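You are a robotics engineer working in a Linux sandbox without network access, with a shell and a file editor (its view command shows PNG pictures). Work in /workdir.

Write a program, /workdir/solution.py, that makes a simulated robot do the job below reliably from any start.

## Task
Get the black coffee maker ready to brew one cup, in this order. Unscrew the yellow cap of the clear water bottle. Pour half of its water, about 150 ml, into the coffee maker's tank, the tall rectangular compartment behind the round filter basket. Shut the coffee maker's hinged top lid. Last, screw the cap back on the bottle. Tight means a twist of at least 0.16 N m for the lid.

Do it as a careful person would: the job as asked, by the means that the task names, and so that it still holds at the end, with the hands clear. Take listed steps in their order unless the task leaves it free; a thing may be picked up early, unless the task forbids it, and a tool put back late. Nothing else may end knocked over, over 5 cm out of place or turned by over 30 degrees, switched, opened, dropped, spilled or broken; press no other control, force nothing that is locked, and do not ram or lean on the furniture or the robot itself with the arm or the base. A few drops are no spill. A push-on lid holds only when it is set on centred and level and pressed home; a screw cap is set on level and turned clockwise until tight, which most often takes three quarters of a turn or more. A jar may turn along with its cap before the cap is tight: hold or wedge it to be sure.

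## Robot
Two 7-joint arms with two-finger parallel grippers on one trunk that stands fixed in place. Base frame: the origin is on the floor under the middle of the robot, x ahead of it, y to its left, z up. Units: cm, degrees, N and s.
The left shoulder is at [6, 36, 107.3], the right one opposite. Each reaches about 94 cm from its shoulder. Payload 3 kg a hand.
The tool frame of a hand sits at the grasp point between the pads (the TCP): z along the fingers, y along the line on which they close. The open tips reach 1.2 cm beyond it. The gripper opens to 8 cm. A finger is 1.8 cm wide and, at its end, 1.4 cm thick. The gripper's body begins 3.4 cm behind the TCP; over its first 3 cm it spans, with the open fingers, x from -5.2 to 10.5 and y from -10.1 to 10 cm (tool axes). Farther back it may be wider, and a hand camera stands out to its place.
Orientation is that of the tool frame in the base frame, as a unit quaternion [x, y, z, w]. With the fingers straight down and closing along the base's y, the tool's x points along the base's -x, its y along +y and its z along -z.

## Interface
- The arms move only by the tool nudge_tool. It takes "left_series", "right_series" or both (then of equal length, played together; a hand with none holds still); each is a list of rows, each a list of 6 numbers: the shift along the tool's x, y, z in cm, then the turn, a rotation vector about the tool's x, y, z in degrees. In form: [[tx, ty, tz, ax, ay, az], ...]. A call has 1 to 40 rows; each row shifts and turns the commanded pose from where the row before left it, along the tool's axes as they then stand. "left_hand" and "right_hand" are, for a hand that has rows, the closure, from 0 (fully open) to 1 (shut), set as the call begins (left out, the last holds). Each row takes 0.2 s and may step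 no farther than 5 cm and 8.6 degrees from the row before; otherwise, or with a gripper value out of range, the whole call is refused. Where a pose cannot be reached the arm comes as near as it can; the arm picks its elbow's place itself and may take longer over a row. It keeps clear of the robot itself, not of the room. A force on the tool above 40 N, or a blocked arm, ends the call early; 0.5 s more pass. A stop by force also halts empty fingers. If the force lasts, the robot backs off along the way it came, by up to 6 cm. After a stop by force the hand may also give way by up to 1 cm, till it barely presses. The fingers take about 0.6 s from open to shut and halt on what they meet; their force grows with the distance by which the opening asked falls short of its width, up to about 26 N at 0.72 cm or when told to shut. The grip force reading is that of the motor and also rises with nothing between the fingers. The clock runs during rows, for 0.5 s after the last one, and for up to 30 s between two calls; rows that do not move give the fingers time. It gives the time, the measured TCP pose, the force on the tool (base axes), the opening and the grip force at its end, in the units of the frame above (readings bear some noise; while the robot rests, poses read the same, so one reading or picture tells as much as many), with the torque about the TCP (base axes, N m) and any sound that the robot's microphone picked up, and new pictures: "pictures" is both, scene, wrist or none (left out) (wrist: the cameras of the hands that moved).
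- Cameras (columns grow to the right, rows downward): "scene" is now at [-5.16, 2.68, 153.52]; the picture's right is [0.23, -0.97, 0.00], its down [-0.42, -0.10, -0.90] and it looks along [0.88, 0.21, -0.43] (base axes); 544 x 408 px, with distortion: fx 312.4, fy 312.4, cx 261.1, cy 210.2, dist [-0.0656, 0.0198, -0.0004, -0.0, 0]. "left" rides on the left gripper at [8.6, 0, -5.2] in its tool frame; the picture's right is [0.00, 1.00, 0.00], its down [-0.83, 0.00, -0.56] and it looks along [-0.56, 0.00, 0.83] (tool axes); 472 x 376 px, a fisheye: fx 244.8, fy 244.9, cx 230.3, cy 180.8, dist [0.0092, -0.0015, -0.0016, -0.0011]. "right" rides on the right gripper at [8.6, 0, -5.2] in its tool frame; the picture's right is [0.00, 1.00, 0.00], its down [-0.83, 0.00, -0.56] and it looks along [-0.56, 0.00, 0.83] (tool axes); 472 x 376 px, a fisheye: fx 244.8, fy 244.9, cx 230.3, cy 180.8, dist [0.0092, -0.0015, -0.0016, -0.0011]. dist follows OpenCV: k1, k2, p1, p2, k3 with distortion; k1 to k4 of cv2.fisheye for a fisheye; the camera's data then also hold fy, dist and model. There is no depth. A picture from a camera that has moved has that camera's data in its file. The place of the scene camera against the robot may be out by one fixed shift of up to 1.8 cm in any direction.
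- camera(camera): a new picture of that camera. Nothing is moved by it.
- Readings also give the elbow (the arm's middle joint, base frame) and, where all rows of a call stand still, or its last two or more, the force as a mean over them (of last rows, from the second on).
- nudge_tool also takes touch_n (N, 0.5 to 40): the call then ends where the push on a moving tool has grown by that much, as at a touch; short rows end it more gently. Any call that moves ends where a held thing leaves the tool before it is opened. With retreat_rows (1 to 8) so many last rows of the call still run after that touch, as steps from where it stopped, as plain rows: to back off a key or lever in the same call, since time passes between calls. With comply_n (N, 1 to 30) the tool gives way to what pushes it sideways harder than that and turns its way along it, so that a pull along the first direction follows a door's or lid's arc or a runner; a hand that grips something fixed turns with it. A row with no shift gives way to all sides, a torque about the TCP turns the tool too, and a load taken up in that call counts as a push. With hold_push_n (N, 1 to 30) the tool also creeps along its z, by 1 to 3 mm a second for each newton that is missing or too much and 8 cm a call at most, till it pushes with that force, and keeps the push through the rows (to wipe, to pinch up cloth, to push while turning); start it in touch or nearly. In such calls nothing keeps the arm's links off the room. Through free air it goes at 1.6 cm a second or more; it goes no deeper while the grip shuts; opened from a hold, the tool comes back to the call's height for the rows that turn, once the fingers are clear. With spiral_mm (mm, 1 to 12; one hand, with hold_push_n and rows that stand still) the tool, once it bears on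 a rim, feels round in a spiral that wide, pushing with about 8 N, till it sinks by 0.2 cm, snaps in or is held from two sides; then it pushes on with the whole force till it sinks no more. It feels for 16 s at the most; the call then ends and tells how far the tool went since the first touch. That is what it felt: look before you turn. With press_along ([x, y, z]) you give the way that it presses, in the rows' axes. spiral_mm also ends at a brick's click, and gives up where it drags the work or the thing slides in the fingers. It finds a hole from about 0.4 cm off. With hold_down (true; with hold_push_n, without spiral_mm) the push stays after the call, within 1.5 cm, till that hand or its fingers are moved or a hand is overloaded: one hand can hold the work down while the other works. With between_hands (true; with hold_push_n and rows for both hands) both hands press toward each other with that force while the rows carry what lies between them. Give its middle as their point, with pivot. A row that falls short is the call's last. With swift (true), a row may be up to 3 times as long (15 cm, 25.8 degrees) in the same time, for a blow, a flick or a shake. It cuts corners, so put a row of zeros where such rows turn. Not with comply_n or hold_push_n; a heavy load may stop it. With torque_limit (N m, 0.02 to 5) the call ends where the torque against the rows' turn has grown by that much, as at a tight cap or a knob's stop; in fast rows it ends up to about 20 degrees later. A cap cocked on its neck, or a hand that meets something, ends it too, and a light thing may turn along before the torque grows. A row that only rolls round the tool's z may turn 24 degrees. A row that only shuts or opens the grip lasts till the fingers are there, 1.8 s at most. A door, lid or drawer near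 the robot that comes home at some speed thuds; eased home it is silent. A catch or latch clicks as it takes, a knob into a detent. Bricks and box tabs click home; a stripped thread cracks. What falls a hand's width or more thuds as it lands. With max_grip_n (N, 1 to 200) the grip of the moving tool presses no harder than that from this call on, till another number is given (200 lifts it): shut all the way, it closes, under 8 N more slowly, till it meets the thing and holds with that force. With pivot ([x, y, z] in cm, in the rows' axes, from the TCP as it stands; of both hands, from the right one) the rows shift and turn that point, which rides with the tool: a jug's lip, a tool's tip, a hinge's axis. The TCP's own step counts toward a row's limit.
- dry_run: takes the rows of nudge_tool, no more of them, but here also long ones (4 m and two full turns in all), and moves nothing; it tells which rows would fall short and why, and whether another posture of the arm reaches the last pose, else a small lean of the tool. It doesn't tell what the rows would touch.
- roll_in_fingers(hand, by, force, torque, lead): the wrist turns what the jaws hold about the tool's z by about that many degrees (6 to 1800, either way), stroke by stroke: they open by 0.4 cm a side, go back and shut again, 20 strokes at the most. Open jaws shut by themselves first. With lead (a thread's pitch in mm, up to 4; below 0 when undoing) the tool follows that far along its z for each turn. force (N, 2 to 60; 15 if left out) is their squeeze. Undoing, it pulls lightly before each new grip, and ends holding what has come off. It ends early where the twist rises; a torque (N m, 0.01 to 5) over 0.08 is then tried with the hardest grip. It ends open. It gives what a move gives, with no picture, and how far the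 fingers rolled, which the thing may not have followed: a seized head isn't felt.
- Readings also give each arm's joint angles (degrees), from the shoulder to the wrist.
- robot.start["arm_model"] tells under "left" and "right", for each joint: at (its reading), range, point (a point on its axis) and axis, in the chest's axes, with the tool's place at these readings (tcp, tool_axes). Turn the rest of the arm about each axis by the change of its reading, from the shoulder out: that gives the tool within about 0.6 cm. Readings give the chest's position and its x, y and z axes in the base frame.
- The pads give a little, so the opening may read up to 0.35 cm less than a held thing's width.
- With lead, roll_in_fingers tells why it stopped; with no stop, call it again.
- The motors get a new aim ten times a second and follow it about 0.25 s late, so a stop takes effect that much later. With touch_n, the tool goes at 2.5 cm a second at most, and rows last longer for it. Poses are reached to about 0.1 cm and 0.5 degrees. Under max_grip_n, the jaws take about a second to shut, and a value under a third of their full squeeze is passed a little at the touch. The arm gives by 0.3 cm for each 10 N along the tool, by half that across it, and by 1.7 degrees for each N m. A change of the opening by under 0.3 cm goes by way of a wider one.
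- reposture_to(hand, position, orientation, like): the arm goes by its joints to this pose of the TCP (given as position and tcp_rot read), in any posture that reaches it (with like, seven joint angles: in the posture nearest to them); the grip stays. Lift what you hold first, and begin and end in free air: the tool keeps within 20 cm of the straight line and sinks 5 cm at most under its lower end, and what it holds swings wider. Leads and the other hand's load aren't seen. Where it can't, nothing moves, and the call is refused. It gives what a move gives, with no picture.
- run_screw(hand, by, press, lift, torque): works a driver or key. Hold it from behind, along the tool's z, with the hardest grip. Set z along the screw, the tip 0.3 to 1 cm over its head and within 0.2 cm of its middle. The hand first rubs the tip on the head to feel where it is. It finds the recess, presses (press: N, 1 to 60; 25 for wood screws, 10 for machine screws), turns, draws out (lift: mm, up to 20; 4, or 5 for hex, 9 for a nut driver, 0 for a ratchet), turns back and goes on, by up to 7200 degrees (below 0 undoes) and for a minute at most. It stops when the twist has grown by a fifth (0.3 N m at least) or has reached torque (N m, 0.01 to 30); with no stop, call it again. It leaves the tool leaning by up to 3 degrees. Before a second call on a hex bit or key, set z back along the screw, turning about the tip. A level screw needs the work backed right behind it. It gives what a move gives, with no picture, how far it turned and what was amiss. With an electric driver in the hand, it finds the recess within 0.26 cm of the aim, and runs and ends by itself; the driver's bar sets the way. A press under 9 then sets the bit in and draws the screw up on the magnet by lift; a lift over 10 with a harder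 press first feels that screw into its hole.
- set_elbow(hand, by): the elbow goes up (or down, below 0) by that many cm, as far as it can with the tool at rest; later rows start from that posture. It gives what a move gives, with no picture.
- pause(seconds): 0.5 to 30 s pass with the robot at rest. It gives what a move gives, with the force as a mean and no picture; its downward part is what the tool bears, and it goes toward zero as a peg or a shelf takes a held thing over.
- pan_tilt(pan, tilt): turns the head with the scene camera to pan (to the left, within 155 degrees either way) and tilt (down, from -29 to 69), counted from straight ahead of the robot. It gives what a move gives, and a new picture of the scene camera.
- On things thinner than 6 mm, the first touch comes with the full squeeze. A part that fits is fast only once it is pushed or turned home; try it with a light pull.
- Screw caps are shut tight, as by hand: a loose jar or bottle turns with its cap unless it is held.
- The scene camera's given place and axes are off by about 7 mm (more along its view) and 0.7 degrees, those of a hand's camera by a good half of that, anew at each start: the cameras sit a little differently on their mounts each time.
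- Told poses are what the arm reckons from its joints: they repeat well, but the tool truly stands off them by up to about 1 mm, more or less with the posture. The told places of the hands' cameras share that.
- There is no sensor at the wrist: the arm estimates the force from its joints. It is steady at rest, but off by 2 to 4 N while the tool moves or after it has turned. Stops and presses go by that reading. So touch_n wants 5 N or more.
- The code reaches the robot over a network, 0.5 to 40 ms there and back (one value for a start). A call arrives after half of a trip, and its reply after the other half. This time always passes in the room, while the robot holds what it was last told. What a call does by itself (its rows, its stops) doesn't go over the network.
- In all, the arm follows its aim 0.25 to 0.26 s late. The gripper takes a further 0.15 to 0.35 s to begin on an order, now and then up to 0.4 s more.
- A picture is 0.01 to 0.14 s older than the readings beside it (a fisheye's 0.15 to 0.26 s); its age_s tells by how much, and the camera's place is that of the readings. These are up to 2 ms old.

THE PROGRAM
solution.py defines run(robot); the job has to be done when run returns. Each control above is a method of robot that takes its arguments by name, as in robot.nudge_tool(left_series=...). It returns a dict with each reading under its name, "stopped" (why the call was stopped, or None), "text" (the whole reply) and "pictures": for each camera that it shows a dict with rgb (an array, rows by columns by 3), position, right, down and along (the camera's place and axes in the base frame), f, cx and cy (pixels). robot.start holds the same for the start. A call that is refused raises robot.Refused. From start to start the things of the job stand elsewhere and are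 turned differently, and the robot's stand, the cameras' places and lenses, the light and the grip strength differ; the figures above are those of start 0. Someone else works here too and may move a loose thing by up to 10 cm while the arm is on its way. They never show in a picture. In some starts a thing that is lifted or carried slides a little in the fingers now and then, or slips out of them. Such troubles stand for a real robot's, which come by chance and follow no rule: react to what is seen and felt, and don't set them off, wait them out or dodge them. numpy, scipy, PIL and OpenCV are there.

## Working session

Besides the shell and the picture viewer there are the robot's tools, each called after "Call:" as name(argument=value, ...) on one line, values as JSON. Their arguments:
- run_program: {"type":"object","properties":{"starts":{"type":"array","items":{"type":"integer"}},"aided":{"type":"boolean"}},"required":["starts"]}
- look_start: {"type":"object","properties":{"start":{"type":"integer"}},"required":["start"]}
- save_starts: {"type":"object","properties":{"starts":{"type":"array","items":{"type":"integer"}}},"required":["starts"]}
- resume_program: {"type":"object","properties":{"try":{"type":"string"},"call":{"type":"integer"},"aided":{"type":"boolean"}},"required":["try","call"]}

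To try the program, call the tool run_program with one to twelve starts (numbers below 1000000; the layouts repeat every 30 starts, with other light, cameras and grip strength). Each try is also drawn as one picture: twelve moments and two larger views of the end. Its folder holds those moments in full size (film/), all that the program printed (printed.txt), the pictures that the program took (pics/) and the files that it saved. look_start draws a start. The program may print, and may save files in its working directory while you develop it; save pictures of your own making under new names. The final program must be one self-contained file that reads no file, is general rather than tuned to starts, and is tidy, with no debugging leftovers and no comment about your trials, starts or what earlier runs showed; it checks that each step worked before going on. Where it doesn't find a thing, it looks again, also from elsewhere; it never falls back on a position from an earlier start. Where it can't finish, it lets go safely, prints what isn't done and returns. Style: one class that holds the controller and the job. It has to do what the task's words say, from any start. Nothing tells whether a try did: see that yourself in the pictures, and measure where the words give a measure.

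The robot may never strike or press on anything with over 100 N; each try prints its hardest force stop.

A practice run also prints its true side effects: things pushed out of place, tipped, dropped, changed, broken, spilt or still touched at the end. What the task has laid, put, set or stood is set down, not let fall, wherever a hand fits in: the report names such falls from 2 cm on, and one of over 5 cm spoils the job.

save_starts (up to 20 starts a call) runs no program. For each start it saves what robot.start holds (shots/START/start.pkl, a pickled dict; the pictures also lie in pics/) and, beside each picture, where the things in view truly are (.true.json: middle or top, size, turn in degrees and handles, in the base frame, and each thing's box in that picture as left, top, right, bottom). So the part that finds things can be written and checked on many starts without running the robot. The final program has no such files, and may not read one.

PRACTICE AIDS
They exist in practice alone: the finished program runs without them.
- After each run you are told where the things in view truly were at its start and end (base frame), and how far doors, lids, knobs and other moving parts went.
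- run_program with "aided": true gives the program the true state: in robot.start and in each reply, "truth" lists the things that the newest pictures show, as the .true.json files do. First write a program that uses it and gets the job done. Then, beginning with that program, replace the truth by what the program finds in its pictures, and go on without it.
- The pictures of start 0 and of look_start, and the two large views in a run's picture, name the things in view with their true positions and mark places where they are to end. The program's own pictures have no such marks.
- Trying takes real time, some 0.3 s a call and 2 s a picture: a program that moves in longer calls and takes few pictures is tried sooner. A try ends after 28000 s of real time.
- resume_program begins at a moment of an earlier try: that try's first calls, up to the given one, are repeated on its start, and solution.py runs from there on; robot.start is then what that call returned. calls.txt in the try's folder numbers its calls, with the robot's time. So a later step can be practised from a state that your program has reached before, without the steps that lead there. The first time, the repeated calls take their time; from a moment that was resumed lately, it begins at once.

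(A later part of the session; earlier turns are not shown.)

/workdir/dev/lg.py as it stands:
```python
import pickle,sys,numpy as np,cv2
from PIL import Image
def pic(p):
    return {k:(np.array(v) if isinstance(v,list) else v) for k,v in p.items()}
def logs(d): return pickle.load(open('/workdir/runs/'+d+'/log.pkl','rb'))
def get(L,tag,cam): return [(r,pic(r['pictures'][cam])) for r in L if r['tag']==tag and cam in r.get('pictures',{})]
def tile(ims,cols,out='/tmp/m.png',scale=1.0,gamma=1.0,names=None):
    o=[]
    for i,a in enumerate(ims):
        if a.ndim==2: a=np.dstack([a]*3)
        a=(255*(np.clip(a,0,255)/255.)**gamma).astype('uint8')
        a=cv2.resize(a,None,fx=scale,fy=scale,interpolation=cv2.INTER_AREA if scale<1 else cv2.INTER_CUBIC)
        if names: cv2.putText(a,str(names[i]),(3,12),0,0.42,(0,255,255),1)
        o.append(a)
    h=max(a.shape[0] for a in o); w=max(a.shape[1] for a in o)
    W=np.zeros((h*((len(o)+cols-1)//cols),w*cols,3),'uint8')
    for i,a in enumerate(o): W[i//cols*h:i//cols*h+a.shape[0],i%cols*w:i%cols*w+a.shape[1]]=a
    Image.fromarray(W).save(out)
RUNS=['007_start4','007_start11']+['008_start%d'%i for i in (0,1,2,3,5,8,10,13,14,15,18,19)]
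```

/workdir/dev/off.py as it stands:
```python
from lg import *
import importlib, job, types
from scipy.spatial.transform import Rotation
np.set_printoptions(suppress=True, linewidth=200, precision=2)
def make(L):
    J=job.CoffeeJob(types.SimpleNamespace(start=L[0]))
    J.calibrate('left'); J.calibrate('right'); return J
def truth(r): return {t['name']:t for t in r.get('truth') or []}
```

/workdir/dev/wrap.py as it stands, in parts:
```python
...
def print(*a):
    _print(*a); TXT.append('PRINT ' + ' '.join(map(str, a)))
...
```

```bash
cd /workdir; sed -n 300,630p dev/job.py
```

```text
        bare = (heights < edge - 0.25) & (self.sample(view, "green", line + 0.1 * axis) < 0.5)
        steps = np.clip(np.nan_to_num(below - above), -0.3, 0.3)
        scores = (steps * bare).sum(axis=1) / (bare.sum(axis=1) + 6)
        return levels[scores.argmax()] + self.LABEL_EDGE - edge if scores.max() > 0.09 else None

    @staticmethod
    def disc(radius, height):
        angle = np.linspace(0, 2 * np.pi, 24, endpoint=False)
        return [-3.9, 0, height] + radius * (np.outer(np.cos(angle), X) + np.outer(np.sin(angle), Y))

    @staticmethod
    def box(xs, half_width, heights):
        return np.array(list(itertools.product(xs, (-half_width, half_width), heights)))

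    def body_solids(self):
        """The coffee maker's base, tank and filter basket, each as a convex solid's corners."""
        return [np.vstack([self.disc(8.3, 0.1), self.disc(6.7, 2.2),
                           self.box([12.1], 7.7, [0.1, 2.2])]),
                self.box([4.4, 11.8], 7.2, np.linspace(3, 30.2, 12)),
                np.vstack([self.disc(5.3, 21.8), self.disc(7.4, 30.2)])]

    def silhouette(self, view, solids, place):
        mask = np.zeros(view["black"].shape, np.uint8)
        for solid in solids:
            rows, columns = self.project(view, place[:3] + solid @ self.turn(Z, place[3]).T)
            hull = cv2.convexHull(np.int32(np.column_stack([columns, rows]) * 16))
            cv2.fillConvexPoly(mask, hull, 1, shift=4)
        return mask > 0

    def fit_machine(self, views, guess, span):
        """The coffee maker's x, y, z and yaw near guess (free where span is not 0), or None."""
        solids = self.body_solids()
        corners = (np.vstack(solids)[::2] - 15 * Z) @ self.turn(Z, guess[3]).T
        inner, outer = (15 * Z + corners * size for size in ([0.85, 0.85, 0.93], [1.4, 1.5, 1.2]))
        rough, _ = self.search(
            lambda places: sum(self.contrast(view, "black", inner, outer, places) for view in views),
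            guess[:3], span[:3], 2.0, rounds=1)
        rough, scale = np.r_[rough, guess[3]], np.array([1, 1, 1, 5])
        areas = [self.silhouette(view, solids, rough).sum() + 1 for view in views]

        def overlap(place):
            return np.mean([(2 * view["black"][self.silhouette(view, solids, place)] - 1).sum() / area
                            for view, area in zip(views, areas)]) - 0.002 * abs(place[3])

        place, score = self.search(lambda places: [overlap(p * scale) for p in places],
                                   rough / scale, np.sign(span), 1.0, rounds=3)
        return place * scale if score > 0.35 else None

    def lid_angle(self, view):
        lid = np.vstack([self.disc(7.6, 30.7), self.disc(7.6, 31.5),
                         self.box([12.0], 7.6, [30.7, 31.5])]) - self.HINGE
        body = self.silhouette(view, self.body_solids(), self.machine)

        def darkness(angle):
            mask = self.silhouette(view, [self.HINGE + lid @ self.turn(-X, angle).T], self.machine)
            return (view["black"][mask & ~body] - 0.35).sum()

        return max(range(0, 125, 5), key=darkness)

    # ------------------------------------------------------------------ finding things

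    def survey(self):
        """Spread the arms, so that their cameras see the counter from two sides."""
        self.calibrate_cameras()
        self.call("pan_tilt", pan=-5, tilt=30)
        for swing in (0, 20, -20):
            self.move("left", [([36, 30, 136], self.pointing(swing - 20, 70))])
            outlook = (np.array([58.0, -42.0, 128.0]), self.pointing(swing + 60, 45))
            if not swing:
                self.call("reposture_to", hand="right", position=outlook[0].tolist(),
                          orientation=Rotation.from_matrix(outlook[1]).as_quat().tolist(),
                          like=[0, 10, 0, 100, 80, 60, -110])
            self.move("right", [outlook], look=True)
            self.calibrate_cameras()
            views = [self.view("right"), self.view("left")]
            self.machine = self.fit_machine(views, [70, 5, 88, 0], [28, 35, 16, 1])
            if self.machine is not None:
                return
        raise RuntimeError("the coffee maker is not in sight")

    def find_bottle(self):
        """Look over the counter beside the coffee maker, from several places if need be."""
        for outlook in (None, (-16, -56, 45, 55), (0, -56, 42, 80), (-22, -40, 45, 30)):
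            if outlook:
                axes = self.pointing(self.machine[3] + outlook[3], 62)
                self.move("right", [(self.at(outlook[:3]), axes)], look=True)
            for camera in ("right", "left"):
                self.bottle = self.spot_bottle(self.view(camera), self.at([3, -30, 0]), 25)
                if self.bottle is not None:
                    return
        raise RuntimeError("no standing bottle is in sight")

    def machine_moved(self):
        """Look from the left hand whether the coffee maker still stands where it stood."""
        for camera in ("left", "scene"):
            place = self.fit_machine([self.view(camera)], self.machine, [12, 12, 0, 0])
            if place is not None:
                moved = np.linalg.norm(place - self.machine) > 2
                self.machine = place if moved else self.machine
                return moved
        raise RuntimeError("the coffee maker is no longer in sight")

    # ------------------------------------------------------------------ the bottle

    def grasp_pose(self, yaw, back=0.0):
        axes = self.pointing(yaw, 10)
        return self.bottle + self.GRIP_HEIGHT * Z - (0.4 + back) * axes[:, 2], axes

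    def over_grasp(self, yaw, part=1.0):
        """The right hand's pose on its way from over the bottle (1) to just before it (0)."""
        return (self.grasp_pose(yaw, 9 + 5 * part)[0] + 18 * part * Z,
                self.pointing(yaw, 10 + 35 * part))

    def reach_bottle(self, yaw):
        """Come at the bottle in stages. Tells whether it stood in its place at each of them."""
        expected, above = self.bottle, self.over_grasp(yaw)
        self.move("right", [above], grip=0, look=True)
        from_above = self.view("right")
        self.bottle = self.spot_bottle(from_above, expected, 13)
        if self.bottle is None or np.linalg.norm(self.bottle - expected) > 3:
            return False
        height, length = self.CAP_AND_RING
        for part in (0.6, 0.3, 0) if self.capped else ():
            self.move("right", [self.over_grasp(yaw, part)], look=True)
            top, score = self.fit_yellow([from_above, self.view("right")], self.bottle + height * Z,
                                         Z, length, [2.4, 2.4, 1.6])
            if score < 0.13:
                self.move("right", [above])
                return False
            self.bottle = top - height * Z
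        self.move("right", [self.grasp_pose(yaw, back) for back in (8, 6, 0)], step=1.5, look=True)
        return True

    def take_bottle(self):
        if self.hold:
            return
        for _ in range(6):
            if self.bottle is None:
                self.find_bottle()
            ahead = self.bottle - self.RIGHT_SHOULDER
            yaw = np.degrees(np.arctan2(ahead[1], ahead[0])) + 55
            if not self.reach_bottle(yaw):
                continue
            if self.grip_bottle(yaw):
                if self.home is None:
                    self.home, self.machine[2] = (self.bottle, yaw), self.bottle[2]
                return
            self.leave_bottle()
        raise RuntimeError("the bottle could not be gripped")

    def grip_bottle(self, yaw):
        """Shut the open fingers on the bottle that stands between them."""
        for _ in range(4):
            view = self.view("right")
            edge = self.label_edge(view, self.bottle, Z)
            if edge is None:
                return False
            if self.edge is None or abs(edge - self.edge) < 0.1:
                break
            # The edge is above the camera: the nearer the bottle stands, the higher it shows.
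            sight = self.bottle - view["eye"]
            to_wall = np.linalg.norm(sight[:2]) - self.BOTTLE_RADIUS
            farther = to_wall * ((self.edge + sight[2]) / max(edge + sight[2], 0.5) - 1)
            self.bottle = self.bottle + np.clip(farther, -2, 1.5) * self.unit(sight * [1, 1, 0])
            self.move("right", [self.grasp_pose(yaw)], step=0.5, still=4, look=True)
        self.set_grip("right", 1)
        edge = self.label_edge(self.view("right"), self.bottle, Z)
        if edge is None or abs(edge - self.LABEL_EDGE) > 0.9 or not 5.8 < self.gap("right") < 6.6:
            return False
        tcp, axes = self.pose("right")
        self.edge = self.edge or edge
        self.hold = dict(foot=(self.bottle - tcp) @ axes, axes=self.turn(Z, -yaw) @ axes, edge=edge,
                         last_tilt=None, last_slip=0.0)
        return True

    def leave_bottle(self):
        self.set_grip("right", 0)
        self.hold = None
        self.back_off("right", 9)
        self.move("right", [self.over_grasp(self.hand_yaw())], look=True)

    def hand_yaw(self):
        fingers = self.pose("right")[1][:, 2]
        return np.degrees(np.arctan2(fingers[1], fingers[0]))

    def held_bottle(self):
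        """The foot and the axis of the bottle in the right hand."""
        tcp, axes = self.pose("right")
        return tcp + axes @ self.hold["foot"], axes @ self.hold["axes"][2]

    def holding(self, foot, yaw, tilt=np.eye(3)):
        """The right hand's pose that puts the bottle's foot there."""
        axes = tilt @ self.turn(Z, yaw) @ self.hold["axes"]
        return foot - axes @ self.hold["foot"], axes

    def slip(self):
        """How far the bottle has slid in the fingers since it was gripped."""
        if self.gap("right") < 1.5:
            raise RuntimeError("the bottle has left the fingers")
        if self.gap("right") < 5:
            return self.RING[0] - self.GRIP_HEIGHT      # it hangs by its neck
        edge = self.label_edge(self.view("right"), *self.held_bottle())
        return 3.0 if edge is None else abs(edge - self.hold["edge"])

    def stand_bottle(self, foot, yaw, lean=0.0):
        """Lower the bottle from over that place until the counter bears it."""
        tilt = self.toward_left(foot, lean)
        raised = foot + self.BOTTLE_RADIUS * np.sin(np.radians(lean)) * Z
        margin = np.interp(self.slip(), [0, 1, 9], [0.7, 2.2, 9.5])
        self.move("right", [self.holding(raised + margin * Z, yaw, tilt)], step=1, turn=3)
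        if not self.touch("right", self.holding(raised - 1.2 * Z, yaw, tilt)):
            raise RuntimeError("the bottle found no counter under it")
        self.bottle = foot

    def regrip(self, foot, yaw):
        """Stand the bottle, let it right itself, and grip it anew."""
        self.stand_bottle(foot, yaw)
        self.set_grip("right", 0)
        self.hold = None
        self.move("right", [self.grasp_pose(yaw)], step=0.5, still=4, look=True)
        if not self.grip_bottle(yaw):
            self.leave_bottle()
            self.take_bottle()

    def lift_bottle(self):
        self.take_bottle()
        for _ in range(4):
            yaw = self.hand_yaw()
            self.move("right", [self.holding(self.bottle + self.CARRY_HEIGHT * Z, yaw)],
                      step=1, turn=3, look=True)
            if self.slip() < 0.2:
                return
            self.regrip(self.bottle, yaw)
        raise RuntimeError("the bottle keeps sliding in the fingers")

    def move_bottle(self, foot, yaw, lean=0.0):
        """Carry the bottle low, round the pot's handle and the cord, and stand it there."""
        for _ in range(4):
            self.lift_bottle()
            way = [(foot, yaw)]
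            if np.linalg.norm(foot - self.bottle) > 4:
                lane = [self.at(np.minimum(self.from_machine(end), [np.inf, -24, np.inf]))
                        for end in (self.bottle, foot)]
                way = [(lane[0], self.hand_yaw()), (lane[1], yaw)] + way
            self.move("right", [self.holding(place + self.CARRY_HEIGHT * Z, angle)
                                for place, angle in way], step=2, turn=4, look=True)
            if self.slip() < 0.2:
                self.stand_bottle(foot, yaw, lean)
                return
            self.regrip(foot, yaw)
        raise RuntimeError("the bottle keeps sliding in the fingers")

    def brace_bottle(self):
        self.move_bottle(self.at(self.WORK_SPOT), self.machine[3] + 75, self.LEAN)

    def rest_bottle(self):
        if self.bottle is None or np.linalg.norm(self.bottle - self.at(self.REST_SPOT)) > 3:
            self.move_bottle(self.at(self.REST_SPOT), self.machine[3] + 70)

    # ------------------------------------------------------------------ the cap

    def cap_axes(self, axis, roll):
        """Left tool axes down along axis; with no roll the camera is on the shoulder's side."""
        toward = (self.LEFT_SHOULDER - self.at(self.WORK_SPOT)) * [1, 1, 0]
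        return self.frame(-axis, toward) @ self.turn(Z, roll)

    def left_way(self):
        """The left hand's way round the coffee maker's front, from its post to the work spot."""
        spot = self.at(self.WORK_SPOT)
        axis = self.toward_left(spot, self.LEAN) @ Z
        return [(self.at([-28, 18, 42]), self.pointing(self.machine[3] - 15, 58)),
                (self.at([-28, -12, 37]), self.pointing(self.machine[3] + 10, 82)),
                (spot + 30 * axis, self.cap_axes(axis, self.CAP_ROLL))]

    def left_at_work(self):
        return self.from_machine(self.pose("left")[0])[1] < -10

    def raised(self, position, axes):
        """The pose from which the upright left hand comes straight down to a low position."""
        reach = np.linalg.norm((position - self.LEFT_SHOULDER)[:2])
        leaning = self.toward_left(position, np.interp(reach, [70, 82], [7, 13]))
        return np.r_[position[:2], self.machine[2]] + 20 * leaning @ Z, leaning @ axes

    def raise_elbow(self, side):
        """Bring the left elbow back on top, if the upper arm leans forward (1) or back (-1)."""
        _, lean, swivel = self.reply["left_joint angles"][:3]
        if side * lean > 0 and abs(swivel) > 25:
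            self.call("set_elbow", hand="left", by=15)

    def left_to_work(self):
        way = self.left_way()[1:]
        if self.from_machine(self.pose("left")[0])[2] < 15:
            way[0] = self.raised(*self.pose("left"))
        elif self.left_at_work():
            del way[0]
        else:
            self.raise_elbow(-1)
        self.move("left", way)
        self.raise_elbow(1)

    def left_to_post(self):
        way = self.left_way()[:1]
        if self.left_at_work():
            self.left_to_work()
            way = self.left_way()[1::-1]
        self.move("left", way, grip=0, look=True)

    def look_at_top(self, *rolls):
        """Views of the braced bottle's top from the left hand, one at each roll."""
        foot, axis = self.held_bottle()
        views = []
        for roll in rolls:
            pose = foot + (self.CAP_TOP + 5) * axis, self.cap_axes(axis, roll)
            self.move("left", [pose], look=True)
            views.append(self.view("left"))
        return views

    def fit_top(self, views, part):
        """Where the top of a tight cap is, the bottle's axis, and the score of that part's fit."""
        foot, axis = self.held_bottle()
        middle, score = self.fit_yellow(views, foot + part[0] * axis, axis, part[1], [2, 2, 1.4])
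        axis = self.unit(middle - foot - self.GRIP_HEIGHT * axis)
        return middle + (self.CAP_TOP - part[0]) * axis, axis, score

    def cap_depth(self):
        """How far the top of the cap in the left hand lies beyond the TCP; None if it has none."""
        if not 2.6 < self.gap("left") < 3.6:
            return None
        tcp, axes = self.pose("left")
        view = self.view("left")
        view.update(eye=(view["eye"] - tcp) @ axes, axes=view["axes"] @ axes)
```

```bash
cd /workdir/dev; cat t17.py; cat wrap.py; cat inject.py; python3 t17.py 013_start93 left 55 91; cat ../runs/013_start93/printed.txt
```

```text
from off import *
d,h=sys.argv[1:3]; a,b=map(int,sys.argv[3:5]); last=None
for r in logs(d)[a:b]:
    q=np.round(r[h+'_joint angles'])
    ex=[k[:60]+':'+str(r[k])[:80] for k in r.get('keys',[]) if 'reach' in k or 'short' in k or 'clear' in k]
    if last is None or np.abs(q-last).max()>6 or ex: print(r['n'],r['tag'][-28:],np.round(r[h+'_position']),q,'elb',np.round(r[h+'_elbow']),'F%.0f'%np.linalg.norm(r[h+'_ft_force']),*ex); last=q

# ---- practice logging only
import pickle, sys, traceback, functools
np.set_printoptions(suppress=True, linewidth=200, precision=2)
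LOG = []; TXT = []
def _fmt(x):
    if isinstance(x, (tuple, list)): return '(' + ', '.join(_fmt(y) for y in x) + ')'
    return '%.2f' % x if isinstance(x, (float, np.floating)) else str(x)
class Dev(CoffeeJob):
    def call(self, control, **a):
        st = [f.name for f in traceback.extract_stack()]
        st = [n for n in st[len(st) - 1 - st[::-1].index('run'):] if n not in ('run', 'call', 'w', 'move')]
        tag = '>'.join(st)
        try: r = getattr(self.robot, control)(**a)
        except Exception as e:
            TXT.append('REFUSED %s %s' % (tag, e)); raise
        self.reply = {**self.reply, **r}
        LOG.append(dict(self.reply, **{k: r.get(k) for k in ('heard', 'truth')}, tag=tag, n=len(LOG), control=control, keys=list(r),
                        state={k: v for k, v in self.__dict__.items() if k not in ('robot', 'reply')}))
        LOG[-1]['state'] = pickle.loads(pickle.dumps(LOG[-1]['state']))
        h = a.get('hand') or ('left' if 'left_series' in a else 'right' if 'right_series' in a else None)
        o = '%d t%.0f %s' % (len(LOG) - 1, self.reply['time_s'], tag)
        if h:
            p, R = self.pose(h)
            o += ' %s %s g%.2f F%.0f' % (h[0].upper(), p, self.gap(h), np.linalg.norm(self.reply[h + '_ft_force']))
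            T = {t['name']: t for t in r.get('truth') or []}
            n = 'lid' if h == 'left' else 'water bottle'
            if n in T:
                v = (np.array(T[n]['centre']) - p) @ R
                if np.linalg.norm(v) < 7: o += ' in%s tilt%s' % (v, T[n]['tilt'])
            if h == 'left' and 'lid' in T and 'water bottle' in T:
                d = np.linalg.norm(np.array(T['lid']['centre']) - T['water bottle']['centre']) - 10.35
                if abs(d) < 2 and T['lid']['centre'][2] > 108: o += ' up%.2f rel%d' % (d, (T['lid']['yaw'] - T['water bottle']['yaw']) % 360)
        ex = {k: str(v)[:70] for k, v in r.items() if not k.startswith(('left_', 'right_', 'chest', 'head')) and 'joints allow' not in k and k not in ('text', 'pictures', 'truth', 'time_s') and v is not None}
        TXT.append(o + (' ' + str(ex) if ex else ''))
        return r['stopped'] or ''
def _wrap(name):
    f = getattr(CoffeeJob, name)
    @functools.wraps(f)
    def w(self, *a, **k):
        x = f(self, *a, **k); TXT.append('      %s -> %s' % (name, _fmt(x))); return x
    setattr(Dev, name, w)
for _n in 'fit_yellow spot_bottle water_level fit_machine lid_angle slip fit_top cap_depth spot_cap next_tilt'.split():
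    if hasattr(CoffeeJob, _n): _wrap(_n)
_print = print
def print(*a):
    _print(*a); TXT.append('PRINT ' + ' '.join(map(str, a)))
def run(robot):
    LOG.append(dict(robot.start, tag='start', n=0))
    try: Dev(robot).run()
    finally:
        pickle.dump(LOG, open('log.pkl', 'wb')); open('trace.txt', 'w').write('\n'.join(TXT) + '\n')

# ---- practice fault injection only
_Dev = Dev
class Dev(_Dev):
    fired = False
    def __init__(self, robot):
        super().__init__(robot)
        b = np.array([t for t in robot.start['truth'] if t['name'] == 'water bottle'][0]['centre'][:2])
        modes = {(84.0, -27.7): 'far', (85.2, -24.8): 'cap1', (83.7, -26.8): 'cap2', (78.8, -22.0): 'cap3', (60.8, -21.9): 'dropb', (80.5, -13.7): 'dropb_open',
                 (76.1, -22.2): 'neck', (64.2, -25.2): 'none', (69.7, -15.5): 'none', (76.8, -25.7): 'none', (83.8, -21.3): 'none', (75.9, -9.1): 'none', (58.1, -30.3): 'none', (55.1, -9): 'none'}
        self.mode = modes[min(modes, key=lambda k: np.linalg.norm(b - k))]
        print('MODE', self.mode)
        if self.mode == 'far': self.WORK_SPOT = self.WORK_SPOT + [0.8, -5, 0]
    def once(self, *modes):
        if self.mode in modes and not self.fired:
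            self.fired = True; print('FAULT'); return True
    def lay_cap(self):
        if self.once('cap1', 'cap2', 'cap3'):
            self.left_to_work(); self.rest_bottle()
            spot = self.at(self.WORK_SPOT + dict(cap1=[6, -6, 0], cap2=[0, -9, 0], cap3=[8, 3, 0])[self.mode]); axes = self.clear_axes(spot)
            self.move("left", [self.raised(spot, axes), (spot + 2.8 * Z, axes)]); self.touch("left", (spot + 0.4 * Z, axes))
            self.loosen_left(); self.back_off("left", 5)
        elif self.once('dropcap_low'):
            self.left_to_work(); self.rest_bottle()
            spot, axes = self.at(self.WORK_SPOT), self.cap_axes(Z, self.CAP_ROLL)
            self.move("left", [self.raised(spot, axes)]); self.loosen_left(); self.set_grip('left', 1); super().lay_cap()
        else: super().lay_cap()
    def lift_bottle(self):
        super().lift_bottle()
        if self.once('dropb') or (not self.capped and self.once('dropb_open')):
            self.move('right', [], grip=0.12, still=4); self.back_off('right', 6); self.set_grip('right', 1); raise RuntimeError('left the tool')
    def next_tilt(self):
        if self.once('neck'):
            self.move('right', self.pour_way(30, 0, 6) + [self.holding(self.bottle + 6 * Z, 70)], step=2, look=True); self.stand_bottle(self.bottle, 70)
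            self.set_grip('right', 0); p, R = self.pose('right'); self.move('right', [(p + 6.8 * Z, R)], step=1); self.set_grip('right', 1)
            self.move('right', [(p + 12 * Z, R), self.pour_pose(0)], step=1, look=True)
        return super().next_tilt()
    def find_bottle(self):
        super().find_bottle()
        if self.once('wrong'): self.bottle = self.bottle + [8, -6, 0]
    def over_grasp(self, yaw, part=1.0):
        if part == 0.3 and self.once('nudge'): self.bottle = self.bottle + [-7, -4, 0]
        return super().over_grasp(yaw, part)
    def seat_cap(self):
        if self.once('dropcap'): self.loosen_left(); self.set_grip('left', 1)
        super().seat_cap()
    def call(self, control, **a):
        if control == 'roll_in_fingers' and a['by'] > 0:
            if self.once('redo'): super().call(control, **a); return ''
            if self.once('redo_loose'): a['by'] = 20
        return super().call(control, **a)
55 screw_cap_on>pick_cap>view [ 58. -23.  93.] [ 38.  58.  20.  51. -18.  73.  76.] elb [ 28.  15. 117.] F3
59 cap_on>pick_cap>left_to_work [ 54. -10. 121.] [26. 14. 21. 83. -6. 73. 88.] elb [ 18.  27. 136.] F2
64 eat_cap>seat_cap>look_at_top [ 55. -11. 118.] [20. 16. 28. 86. -9. 69.  5.] elb [ 19.  27. 136.] F2
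65 eat_cap>seat_cap>look_at_top [ 55. -11. 118.] [27. 15. 19. 87. -6. 69. 88.] elb [ 19.  26. 136.] F1
70 screw_cap_on [ 55. -11. 113.] [   7.   21.   44.   91.  -17.   63. -126.] elb [ 22.  28. 135.] F2
73 ck>left_to_post>left_to_work [ 55. -10. 120.] [  -5.   77.  119.   79.  -88.  112. -209.] elb [ 36.  31. 118.] F4 left hand out of reach, approached as far as the arm can:row 18 (row 18: joint 7 at its end (1 is at the shoulder); short by 0.1 cm and 6
75 let_go>back_off [ 55. -10. 121.] [  -5.   76.  119.   78.  -87.  113. -209.] elb [ 36.  31. 119.] F2 left hand out of reach, approached as far as the arm can:row 1 (row 1: joint 7 at its end (1 is at the shoulder); short by 0.4 cm and 0.0
76 let_go>left_to_work [ 55. -10. 121.] [  -5.   76.  119.   78.  -87.  113. -209.] elb [ 36.  31. 119.] F3 left hand out of reach, approached as far as the arm can:row 1 (row 1: joint 7 at its end (1 is at the shoulder); short by 0.0 cm and 6.0
78 let_go>back_off [ 54. -10. 121.] [  -4.   76.  120.   78.  -87.  113. -209.] elb [ 36.  31. 119.] F4 left hand out of reach, approached as far as the arm can:row 1 (row 1: joint 7 at its end (1 is at the shoulder); short by 0.5 cm and 0.0
79 let_go>left_to_work [ 54. -10. 121.] [  -4.   76.  120.   78.  -87.  113. -209.] elb [ 36.  31. 119.] F3 left hand out of reach, approached as far as the arm can:row 1 (row 1: joint 7 at its end (1 is at the shoulder); short by 0.1 cm and 6.0
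81 let_go>back_off [ 55. -10. 122.] [  -4.   76.  121.   77.  -88.  114. -209.] elb [ 36.  31. 119.] F4 left hand out of reach, approached as far as the arm can:row 1 (row 1: joint 7 at its end (1 is at the shoulder); short by 0.5 cm and 0.0
82 let_go>left_to_work [ 55. -10. 122.] [  -4.   76.  121.   77.  -88.  114. -209.] elb [ 36.  31. 119.] F3 left hand out of reach, approached as far as the arm can:row 1 (row 1: joint 7 at its end (1 is at the shoulder); short by 0.2 cm and 6.0
84 let_go>back_off [ 54. -10. 122.] [  -3.   75.  121.   76.  -87.  115. -209.] elb [ 36.  31. 120.] F2 left hand out of reach, approached as far as the arm can:row 1 (row 1: joint 7 at its end (1 is at the shoulder); short by 0.5 cm and 0.0
85 let_go>left_to_work [ 54. -10. 122.] [  -4.   75.  121.   76.  -87.  115. -209.] elb [ 36.  31. 120.] F2 left hand out of reach, approached as far as the arm can:row 1 (row 1: joint 7 at its end (1 is at the shoulder); short by 0.3 cm and 6.0
87 let_go>back_off [ 54.  -9. 123.] [  -4.   75.  121.   75.  -87.  115. -209.] elb [ 36.  31. 120.] F3 left hand out of reach, approached as far as the arm can:row 1 (row 1: joint 7 at its end (1 is at the shoulder); short by 0.5 cm and 0.0
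88 let_go>left_to_work [ 54.  -9. 123.] [  -4.   75.  121.   75.  -87.  115. -209.] elb [ 36.  31. 120.] F3 left hand out of reach, approached as far as the arm can:row 1 (row 1: joint 7 at its end (1 is at the shoulder); short by 0.3 cm and 6.0
90 let_go>back_off [ 54.  -9. 123.] [  -3.   75.  122.   75.  -88.  116. -209.] elb [ 36.  30. 120.] F3 left hand out of reach, approached as far as the arm can:row 1 (row 1: joint 7 at its end (1 is at the shoulder); short by 0.6 cm and 0.0
MODE cap2
FAULT
The water line shows about 150 ml poured.
DEV seat touched 0.25 height 0.25 caught False
Setback: the left hand fell short of its way
Setback: the left hand fell short of its way
Setback: the left hand fell short of its way
Setback: the left hand fell short of its way
Setback: the left hand fell short of its way
Setback: the left hand fell short of its way
Setback: the left hand fell short of its way
Not done: let go, put bottle back
```

```bash
cd /workdir/dev; cat > t22.py <<'E'
from off import *
import glob,os
for d in sorted(glob.glob('../runs/%s*'%sys.argv[1])):
    d=os.path.basename(d)
    try: L=logs(d)
    except Exception as e: continue
    for i,r in enumerate(L):
        if r.get('control')=='roll_in_fingers':
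            print(d,r['tag'][-20:],'q7 %.0f -> %.0f'%(L[i-1]['left_joint angles'][6],r['left_joint angles'][6]),'rolled',r['fingers rolled'],'dt %.1f'%(r['time_s']-L[i-1]['time_s']), str(r['stopped'])[:70])
E
python3 t22.py 013; python3 t22.py 012; python3 - <<'E'
from off import *
L=logs('013_start93')
for r in L:
    if r.get('control')=='roll_in_fingers': print(r['text'])
print(L[0]['arm_model']['left'])
E
```

```text
013_start103 unscrew_cap q7 4 -> 102 rolled -280.0 dt 20.5 it has come off its thread and is still held
013_start103 screw_cap_on q7 89 -> -125 rolled 255.0 dt 18.2 the twist at the wrist rose to the torque asked for
013_start104 unscrew_cap q7 1 -> 91 rolled -270.0 dt 21.0 it has come off its thread and is still held
013_start104 screw_cap_on q7 86 -> -19 rolled 274.0 dt 28.2 the twist at the wrist rose to the torque asked for
013_start105 unscrew_cap q7 6 -> 101 rolled -280.0 dt 21.2 it has come off its thread and is still held
013_start105 screw_cap_on q7 82 -> -125 rolled 234.0 dt 18.6 the twist at the wrist rose to the torque asked for
013_start135 unscrew_cap q7 5 -> 101 rolled -280.0 dt 21.3 it has come off its thread and is still held
013_start135 screw_cap_on q7 85 -> -132 rolled 243.0 dt 18.5 the twist at the wrist rose to the torque asked for
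013_start92 unscrew_cap q7 6 -> 103 rolled -280.0 dt 21.5 it has come off its thread and is still held
013_start92 screw_cap_on q7 85 -> -131 rolled 242.0 dt 18.6 the twist at the wrist rose to the torque asked for
013_start93 unscrew_cap q7 4 -> 102 rolled -280.0 dt 21.1 it has come off its thread and is still held
013_start93 screw_cap_on q7 89 -> -126 rolled 255.0 dt 19.1 the twist at the wrist rose to the torque asked for
013_start94 unscrew_cap q7 1 -> 91 rolled -450.0 dt 35.8 it has come off its thread and is still held
013_start94 screw_cap_on q7 86 -> -127 rolled 227.0 dt 19.0 the twist at the wrist rose to the torque asked for
013_start95 unscrew_cap q7 5 -> 102 rolled -280.0 dt 20.5 it has come off its thread and is still held
013_start95 screw_cap_on q7 84 -> -116 rolled 245.0 dt 21.7 the twist at the wrist rose to the torque asked for
013_start97 unscrew_cap q7 3 -> 102 rolled -280.0 dt 21.7 it has come off its thread and is still held
013_start97 screw_cap_on q7 88 -> -124 rolled 255.0 dt 18.6 the twist at the wrist rose to the torque asked for
013_start98 unscrew_cap q7 8 -> 94 rolled -270.0 dt 21.2 it has come off its thread and is still held
013_start98 screw_cap_on q7 88 -> -122 rolled 255.0 dt 18.9 the twist at the wrist rose to the torque asked for
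012_start61 unscrew_cap q7 3 -> 93 rolled -450.0 dt 35.2 it has come off its thread and is still held
012_start61 screw_cap_on q7 -2 -> -44 rolled 270.0 dt 28.2 the twist at the wrist rose to the torque asked for
012_start62 unscrew_cap q7 6 -> 103 rolled -280.0 dt 21.2 it has come off its thread and is still held
012_start63 unscrew_cap q7 7 -> 94 rolled -270.0 dt 20.8 it has come off its thread and is still held
012_start63 screw_cap_on q7 -2 -> -42 rolled 270.0 dt 28.5 the twist at the wrist rose to the torque asked for
012_start66 unscrew_cap q7 1 -> 91 rolled -450.0 dt 35.7 it has come off its thread and is still held
012_start66 screw_cap_on q7 1 -> -19 rolled 20.0 dt 6.1 None
012_start66 w_cap_on>unscrew_cap q7 1 -> 92 rolled -270.0 dt 21.2 it has come off its thread and is still held
012_start66 screw_cap_on q7 1 -> -38 rolled 270.0 dt 28.3 the twist at the wrist rose to the torque asked for
012_start67 unscrew_cap q7 7 -> 94 rolled -270.0 dt 21.3 it has come off its thread and is still held
012_start67 screw_cap_on q7 -1 -> -35 rolled 270.0 dt 28.3 the twist at the wrist rose to the torque asked for
012_start67 w_cap_on>unscrew_cap q7 2 -> 100 rolled -280.0 dt 21.1 it has come off its thread and is still held
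012_start67 screw_cap_on q7 1 -> -41 rolled 270.0 dt 28.6 the twist at the wrist rose to the torque asked for
012_start69 unscrew_cap q7 2 -> 100 rolled -280.0 dt 20.6 it has come off its thread and is still held
012_start69 screw_cap_on q7 -2 -> -43 rolled 270.0 dt 28.2 the twist at the wrist rose to the torque asked for
012_start72 unscrew_cap q7 6 -> 35 rolled -572.0 dt 61.1 it has come off its thread and is still held
012_start73 unscrew_cap q7 4 -> 102 rolled -280.0 dt 21.3 it has come off its thread and is still held
012_start74 unscrew_cap q7 2 -> 92 rolled -270.0 dt 20.8 it has come off its thread and is still held
012_start74 screw_cap_on q7 -6 -> -103 rolled 244.0 dt 36.5 the twist at the wrist rose to the torque asked for
012_start75 unscrew_cap q7 6 -> 101 rolled -280.0 dt 21.2 it has come off its thread and is still held
012_start75 screw_cap_on q7 -22 -> -54 rolled 260.0 dt 28.5 the twist at the wrist rose to the torque asked for
012_start77 unscrew_cap q7 7 -> 93 rolled -270.0 dt 21.1 it has come off its thread and is still held
time_s: 60.9
left_position: [55.44, -10.97, 113.86]
left_tcp_rot: [-0.469, 0.879, -0.085, 0.029]
left_ft_force: [0.2, 2.9, -0.2]
left_wrist_torque: [-0.31, 0.01, -0.19]
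left_finger_gap: 3.06
left_grasp_force: 22.1
left_joint angles: [33.7, 16.2, 11.4, 90.2, -3.9, 63.6, 102.0]
left_elbow: [18.91, 25.42, 135.4]
right_position: [56.72, -12.64, 103.16]
right_tcp_rot: [-0.519, 0.598, 0.327, 0.516]
right_ft_force: [-0.6, -1.6, -1.8]
right_wrist_torque: [0.0, 0.09, -0.18]
right_finger_gap: 6.26
right_grasp_force: 39.0
right_joint angles: [-17.2, 2.2, 28.0, 137.4, 100.9, 60.3, -147.6]
right_elbow: [15.32, -34.82, 138.6]
chest position: [0.01, -0.0, 107.3]
chest axes: [[1.0, 0.0, 0.0], [0.0, 1.0, 0.0], [0.0, 0.0, 1.0]]
head pan, tilt: [-5.0, 30.1]
fingers rolled: -280.0
strokes: 3
stopped: it has come off its thread and is still held
time_s: 204.9
left_position: [55.39, -11.14, 113.12]
left_tcp_rot: [0.995, 0.007, 0.072, 0.063]
left_ft_force: [-0.8, -1.2, 1.1]
left_mean force: [-0.63, -1.13, 0.72]
left_wrist_torque: [-0.03, 0.11, 0.41]
left_finger_gap: 4.79
left_grasp_force: 0.1
left_joint angles: [7.0, 20.9, 43.7, 91.1, -17.4, 63.3, -125.5]
left_elbow: [21.99, 28.29, 134.7]
right_position: [56.66, -12.77, 103.13]
right_tcp_rot: [-0.519, 0.597, 0.323, 0.52]
right_ft_force: [-1.9, -0.7, 0.0]
right_mean force: [-1.78, -0.63, 0.17]
right_wrist_torque: [0.0, -0.07, -0.2]
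right_finger_gap: 6.24
right_grasp_force: 37.4
right_joint angles: [-20.5, 2.0, 31.2, 137.8, 101.3, 60.2, -148.3]
right_elbow: [15.2, -34.88, 138.61]
chest position: [0.01, -0.0, 107.3]
chest axes: [[1.0, 0.0, 0.0], [0.0, 1.0, 0.0], [0.0, 0.0, 1.0]]
head pan, tilt: [-5.0, 30.1]
fingers rolled: 255.0
strokes: 3
stopped: the twist at the wrist rose to the torque asked for
{'at': [31.6, -20.75, 8.03, 82.9, 3.19, 117.64, 40.57], 'range': [[-164.0, 164.0], [-99.0, 99.0], [-164.0, 164.0], [6.0, 174.0], [-164.0, 164.0], [-33.0, 179.0], [-209.0, 119.0]], 'point': [[6.0, 36.0, 0.0], [6.0, 36.0, 0.0], [-3.54, 41.87, 29.55], [2.37, 36.88, 32.44], [25.0, 16.88, 57.55], [25.0, 16.88, 57.55], [31.68, 11.15, 46.84]], 'axis': [[0.0, 0.0, -1.0], [0.5239, 0.8518, 0.0], [0.3018, -0.1856, -0.9351], [0.6301, 0.775, 0.0495], [-0.6727, 0.5766, -0.4637], [0.6507, 0.7593, 0.0001], [0.0001, -0.0003, 1.0]], 'slides': [False, False, False, False, False, False, False], 'tcp': [31.68, 11.16, 36.84], 'tool_axes': [[-1.0, 0.0004, 0.0001], [0.0004, 1.0, 0.0003], [-0.0001, 0.0003, -1.0]]}
```

```bash
cd /workdir/runs; ls 013_start95 013_start97; cat 013_start97/printed.txt; cat 013_start95/printed.txt; cut -c1-220 013_start97/trace.txt | sed -n 30,110p
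```

```text
013_start95:
calls.txt
film
film.png
log.pkl
pics
printed.txt
solution.py
trace.txt

013_start97:
calls.txt
film
film.png
log.pkl
pics
printed.txt
solution.py
trace.txt
MODE neck
FAULT
Setback: stopped in row 4 (right hand): the force on the tool passed its limit at 51 N (the readings are from after the stop); the commanded pose is now the measured one
The water line shows about 156 ml poured.
DEV seat touched 0.95 height 0.34 caught True
Setback: the left hand fell short of its way
Setback: the left hand fell short of its way
Setback: the left hand fell short of its way
Setback: the left hand fell short of its way
Setback: the left hand fell short of its way
Setback: the left hand fell short of its way
Not done: let go, put bottle back
MODE none
The water line shows about 149 ml poured.
DEV seat touched 0.34 height 0.34 caught False
Setback: the left hand fell short of its way
Setback: the left hand fell short of its way
Setback: the left hand fell short of its way
Setback: the left hand fell short of its way
Setback: the left hand fell short of its way
Setback: the left hand fell short of its way
Setback: the left hand fell short of its way
Not done: let go, put bottle back
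20 t37 unscrew_cap>brace_bottle>move_bottle R [ 57.74 -14.08 105.69] g6.27 F4 in[ 0.89 -0.02  0.67] tilt0
      slip -> 0.02
      slip -> 0.02
21 t38 unscrew_cap>brace_bottle>move_bottle>stand_bottle R [ 56.28 -12.71 104.22] g6.27 F3 in[0.81 0.02 0.58] tilt10
22 t41 unscrew_cap>brace_bottle>move_bottle>stand_bottle>touch R [ 56.31 -12.67 103.24] g6.27 F5 in[ 0.84 -0.06  0.57] tilt10 {'stopped': 'stopped in row 10 (right hand): the force on the tool changed by as mu', 'stopped
23 t45 unscrew_cap>left_to_work L [ 54.05 -10.16 120.93] g8.00 F4 up0.03 rel0
24 t46 unscrew_cap>look_at_top L [ 54.54 -10.47 117.94] g8.00 F4 in[-0.    0.04  5.52] tilt10 up0.03 rel0
25 t50 unscrew_cap>look_at_top L [ 54.54 -10.48 117.94] g8.00 F5 in[0.05 0.04 5.51] tilt10 up0.03 rel0
      fit_yellow -> ([ 55.23 -11.23 112.15], 0.80)
      fit_top -> ([ 55.1  -11.11 113.18], [-0.13  0.12  0.98], 0.80)
26 t52 unscrew_cap L [ 55.06 -11.1  113.21] g8.00 F5 in[0.02 0.1  0.72] tilt10 up0.03 rel0
27 t73 unscrew_cap L [ 55.07 -11.05 114.02] g3.07 F3 in[0.   0.08 0.72] tilt10 up0.83 rel280 {'stopped': 'it has come off its thread and is still held', 'fingers rolled': '-280.0', 'strokes': '3'}
28 t75 unscrew_cap>back_off L [ 54.51 -10.53 117.96] g3.04 F4 in[-0.02  0.02  0.77] tilt10
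      fit_yellow -> ([0.   0.   0.85], 0.90)
      cap_depth -> 0.20
29 t76 unscrew_cap>lay_cap>lay_cap>left_to_work L [ 54.01 -10.17 120.97] g3.04 F3 in[-0.04  0.05  0.77] tilt9
30 t78 unscrew_cap>lay_cap>lay_cap>rest_bottle>move_bottle>lift_bottle>lift_bottle R [ 57.71 -14.1  105.66] g6.27 F7 in[ 0.87 -0.05  0.6 ] tilt0
      slip -> 0.06
31 t82 unscrew_cap>lay_cap>lay_cap>rest_bottle>move_bottle R [ 79.86 -27.21 105.42] g6.27 F6 in[0.83 0.02 0.58] tilt1
      slip -> 0.04
      slip -> 0.04
32 t83 unscrew_cap>lay_cap>lay_cap>rest_bottle>move_bottle>stand_bottle R [ 79.91 -27.08 103.78] g6.27 F5 in[ 0.89 -0.04  0.59] tilt1
33 t85 unscrew_cap>lay_cap>lay_cap>rest_bottle>move_bottle>stand_bottle>touch R [ 79.95 -27.07 103.01] g6.27 F4 in[ 0.83 -0.    0.55] tilt0 {'stopped': 'stopped in row 9 (right hand): the force on the tool changed by as 
34 t87 unscrew_cap>lay_cap>lay_cap L [ 57.81 -13.79  94.18] g3.04 F5 in[0.02 0.14 0.78] tilt1
35 t90 unscrew_cap>lay_cap>lay_cap>touch L [ 57.8  -13.77  92.84] g3.07 F1 in[-0.05  0.05  0.74] tilt1 {'stopped': 'stopped in row 13 (left hand): the force on the tool changed by as muc', 'stopped in row 13 (left hand)'
36 t92 unscrew_cap>lay_cap>lay_cap>loosen_left L [ 57.8  -13.77  92.84] g4.45 F1 in[-0.05  0.05  0.84] tilt0
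37 t94 unscrew_cap>lay_cap>lay_cap>back_off L [ 57.76 -13.7   97.83] g4.45 F2 in[-0.04 -0.03  5.83] tilt0
38 t96 pour_half>left_to_post>left_to_work L [ 53.96 -10.23 120.85] g4.45 F1
39 t100 pour_half>left_to_post L [ 43.11  25.13 133.35] g7.97 F4
      fit_machine -> [70.75  6.75 91.38 -1.25]
40 t101 pour_half>lift_bottle>lift_bottle R [ 79.95 -27.19 105.49] g6.27 F6 in[0.9  0.   0.58] tilt1
      slip -> 0.10
41 t105 pour_half R [ 81.32 -12.56 117.46] g6.21 F6 in[ 0.91 -0.01  0.74] tilt30
PRINT FAULT
42 t109 pour_half>next_tilt R [ 79.78 -27.12 108.95] g6.21 F4 in[ 0.93 -0.02  0.74] tilt1
      slip -> 0.14
43 t111 pour_half>next_tilt>stand_bottle R [ 79.89 -27.07 103.88] g6.21 F4 in[ 0.86 -0.01  0.77] tilt1
44 t114 pour_half>next_tilt>stand_bottle>touch R [ 79.9  -27.08 103.07] g6.21 F1 in[0.85 0.01 0.77] tilt0 {'stopped': 'stopped in row 9 (right hand): the force on the tool changed by as muc', 'stopped in row 9 (right han
45 t115 pour_half>next_tilt>set_grip R [ 79.9  -27.08 103.07] g8.00 F1 in[0.95 0.01 0.78] tilt0
46 t117 pour_half>next_tilt R [ 79.96 -27.06 109.86] g8.00 F1
47 t120 pour_half>next_tilt>set_grip R [ 79.95 -27.04 109.88] g3.33 F1
48 t125 pour_half>next_tilt R [ 81.09 -11.84 113.91] g2.66 F5
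      next_tilt -> 91.20
      slip -> 8.33
49 t128 pour_half>end_pour R [ 79.9  -27.05 112.44] g2.66 F4
      slip -> 8.33
50 t129 pour_half>end_pour>stand_bottle R [ 79.92 -27.1  111.92] g2.66 F4
51 t131 pour_half>end_pour>stand_bottle>touch R [ 79.9  -27.06 110.94] g2.66 F3 {'stopped': 'stopped in row 10 (right hand): the force on the tool changed by as mu', 'stopped in row 10 (right hand)': 'the force on the to
52 t132 pour_half>lift_bottle>lift_bottle R [ 79.89 -26.9  110.91] g2.66 F3 {'stopped': 'stopped in row 4 (right hand): the force on the tool passed its limit ', 'stops so far': '1, the hardest at 51 N', 'stopped in row 
PRINT Setback: stopped in row 4 (right hand): the force on the tool passed its limit at 51 N (the readings are from after the stop); the commanded pose is now the measured one
      slip -> 8.33
53 t134 let_go>stand_bottle R [ 80.17 -26.74 111.73] g2.66 F5 {'stops so far': '1, the hardest at 51 N'}
54 t136 let_go>stand_bottle>touch R [ 80.21 -26.72 110.96] g2.66 F4 {'stopped': 'stopped in row 9 (right hand): the force on the tool changed by as muc', 'stops so far': '1, the hardest at 51 N', 'stopped in row 9 (right
      cap_depth -> None
55 t137 let_go>left_to_post L [ 43.12  25.1  133.35] g7.97 F6 {'stops so far': '1, the hardest at 51 N'}
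56 t139 let_go>leave_bottle>set_grip R [ 80.17 -26.69 110.96] g8.00 F1 {'stops so far': '1, the hardest at 51 N'}
57 t141 let_go>leave_bottle>back_off R [ 76.99 -34.97 112.48] g8.00 F3 {'stops so far': '1, the hardest at 51 N'}
58 t143 let_go>leave_bottle R [ 75.04 -39.56 123.4 ] g8.00 F2 {'stops so far': '1, the hardest at 51 N'}
59 t145 pour_half>left_to_post L [ 43.17  25.13 133.43] g7.97 F5 {'stops so far': '1, the hardest at 51 N'}
      fit_machine -> [70.5   6.75 91.38 -1.25]
60 t146 pour_half>lift_bottle>lift_bottle>take_bottle>reach_bottle R [ 73.72 -38.87 123.41] g8.00 F1 {'stops so far': '1, the hardest at 51 N'}
      fit_yellow -> ([ 79.57 -26.75 111.2 ], 0.50)
      spot_bottle -> [ 79.57 -26.75  91.38]
61 t151 pour_half>lift_bottle>lift_bottle>take_bottle>reach_bottle R [ 79.31 -27.08 102.94] g8.00 F3 in[ 0.8  -0.17  0.89] tilt0 {'stops so far': '1, the hardest at 51 N'}
62 t152 pour_half>lift_bottle>lift_bottle>take_bottle>grip_bottle R [ 79.6  -26.83 102.98] g8.00 F1 in[ 0.9  -0.03  0.55] tilt0 {'stops so far': '1, the hardest at 51 N'}
63 t154 pour_half>lift_bottle>lift_bottle>take_bottle>grip_bottle>set_grip R [ 79.61 -26.84 102.99] g6.21 F1 in[ 0.81 -0.01  0.54] tilt0 {'stops so far': '1, the hardest at 51 N'}
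64 t156 pour_half>lift_bottle>lift_bottle R [ 79.62 -26.75 105.45] g6.21 F5 in[0.87 0.   0.55] tilt0 {'stops so far': '1, the hardest at 51 N'}
      slip -> 0.02
65 t160 pour_half R [ 81.24 -12.64 117.43] g6.21 F3 in[ 0.89 -0.05  0.52] tilt30 {'stops so far': '1, the hardest at 51 N'}
      next_tilt -> 91.20
      slip -> 0.06
66 t160 pour_half>machine_moved>view {'taken': ''}
      fit_machine -> [70.5   6.75 91.38 -1.25]
67 t165 pour_half R [ 80.46  -7.23 125.27] g6.21 F6 in[ 0.8  -0.03  0.61] tilt79 {'stops so far': '1, the hardest at 51 N'}
      slip -> 0.22
68 t173 pour_half R [ 80.43  -7.3  126.54] g6.14 F3 in[0.87 0.07 0.57] tilt91 {'stops so far': '1, the hardest at 51 N'}
69 t178 pour_half R [ 81.29 -12.63 117.44] g6.14 F3 in[ 0.84 -0.02  0.61] tilt29 {'stops so far': '1, the hardest at 51 N'}
      water_level -> 5.98
      next_tilt -> 91.21
      slip -> 0.02
70 t178 pour_half>machine_moved>view {'taken': ''}
```

```bash
cd /workdir/dev; python3 t17.py 013_start92 left 28 75; cat ../runs/013_start92/printed.txt; python3 t17.py 013_start94 left 28 66;  cat ../runs/013_start94/printed.txt; grep -H MODE ../runs/013*/printed.txt
```

```text
28 unscrew_cap>lay_cap [ 62. -23. 103.] [ 43.  63.  13.  27. -12.  84.  28.] elb [ 28.  13. 114.] F1 left hand out of reach, approached as far as the arm can:row 13 (row 13: the arm is stretched; short by 2.3 cm and 2.0 degrees)
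30 let_go>back_off [ 62. -23. 105.] [44. 60.  9. 28. -8. 84. 26.] elb [ 28.  13. 116.] F2 left hand out of reach, approached as far as the arm can:row 3 (row 3: the arm is stretched; short by 1.1 cm and 0.0 degrees)
31 let_go>left_to_work [ 54. -15. 121.] [43. 22.  5. 71. -2. 77. 86.] elb [ 20.  22. 134.] F2
37 let_go>lay_cap>lay_cap [ 58. -19.  95.] [44. 46.  4. 69. -3. 66. 87.] elb [ 26.  16. 124.] F1
41 go>left_to_post>left_to_work [ 54. -15. 121.] [43. 22.  5. 71. -2. 77. 86.] elb [ 20.  22. 134.] F2
42 let_go>left_to_post [ 43.  20. 134.] [ 41. -45.  -9. 130. -17.  64.  20.] elb [ -6.  48. 135.] F1
MODE cap1
FAULT
Setback: the left hand fell short of its way
The water line shows about 156 ml poured.
DEV seat touched 0.30 height 0.30 caught False
Setback: the left hand fell short of its way
Setback: the left hand fell short of its way
Setback: the left hand fell short of its way
Setback: the left hand fell short of its way
Setback: the left hand fell short of its way
Setback: the left hand fell short of its way
Not done: let go, put bottle back
28 unscrew_cap>lay_cap>lay_cap [53. -8. 94.] [ 23.  26.  22. 105. -12.  52.  92.] elb [ 24.  25. 132.] F3
32 lf>left_to_post>left_to_work [ 49.  -4. 121.] [ 20.  -1.  23. 102.   0.  69.  85.] elb [ 11.  31. 139.] F2
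33 pour_half>left_to_post [ 38.  31. 134.] [ 25. -58.  -9. 136.  -9.  69.   2.] elb [-14.  47. 131.] F2
44 shut_lid [ 59.  29. 132.] [ 74. -53. -57. 131.  45.  25.  -2.] elb [  6.  60. 130.] F2
45 shut_lid [ 59.  10. 127.] [ 43. -13. -14. 115. -16.  46.  38.] elb [  8.  37. 140.] F5
46 shut_lid>touch [ 59.   9. 125.] [ 42. -10. -11. 114. -23.  50.  40.] elb [  9.  36. 140.] F5
47 shut_lid [ 40.  10. 130.] [ 45. -37.   1. 129. -24.  66.  50.] elb [ -3.  45. 138.] F4
48 shut_lid>left_to_post [ 38.  31. 134.] [ 47. -62. -19. 135. -26.  75.  16.] elb [ -9.  55. 129.] F1
49 ck_cap>find_cap>left_to_work [ 49.  -4. 121.] [ 44.  -1.  -1. 102.   0.  69.  85.] elb [ 12.  31. 139.] F7
51 screw_cap_on>pick_cap [53. -7. 97.] [ 45.  21.  -3. 105.   1.  54.  84.] elb [ 20.  23. 134.] F7
58 cap_on>pick_cap>left_to_work [ 49.  -5. 121.] [ 45.  -1.  -1. 101.  -1.  70.  86.] elb [ 12.  31. 139.] F1
63 eat_cap>seat_cap>look_at_top [ 50.  -5. 118.] [ 43.  -0.  -0. 105.   0.  65.  -0.] elb [ 12.  30. 139.] F5
64 eat_cap>seat_cap>look_at_top [ 50.  -5. 118.] [ 42.   0.   1. 105.   0.  65.  85.] elb [ 12.  30. 139.] F2
MODE none
The water line shows about 152 ml poured.
DEV seat touched 1.02 height 0.38 caught True
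Setback: the left hand fell short of its way
Setback: the left hand fell short of its way
Setback: the left hand fell short of its way
Setback: the left hand fell short of its way
Setback: the left hand fell short of its way
Setback: the left hand fell short of its way
Setback: the left hand fell short of its way
Not done: let go, put bottle back
../runs/013_start103/printed.txt:MODE dropb_open
../runs/013_start104/printed.txt:MODE none
../runs/013_start105/printed.txt:MODE far
../runs/013_start135/printed.txt:MODE far
../runs/013_start92/printed.txt:MODE cap1
../runs/013_start93/printed.txt:MODE cap2
../runs/013_start94/printed.txt:MODE none
../runs/013_start95/printed.txt:MODE none
../runs/013_start97/printed.txt:MODE neck
../runs/013_start98/printed.txt:MODE dropb
```

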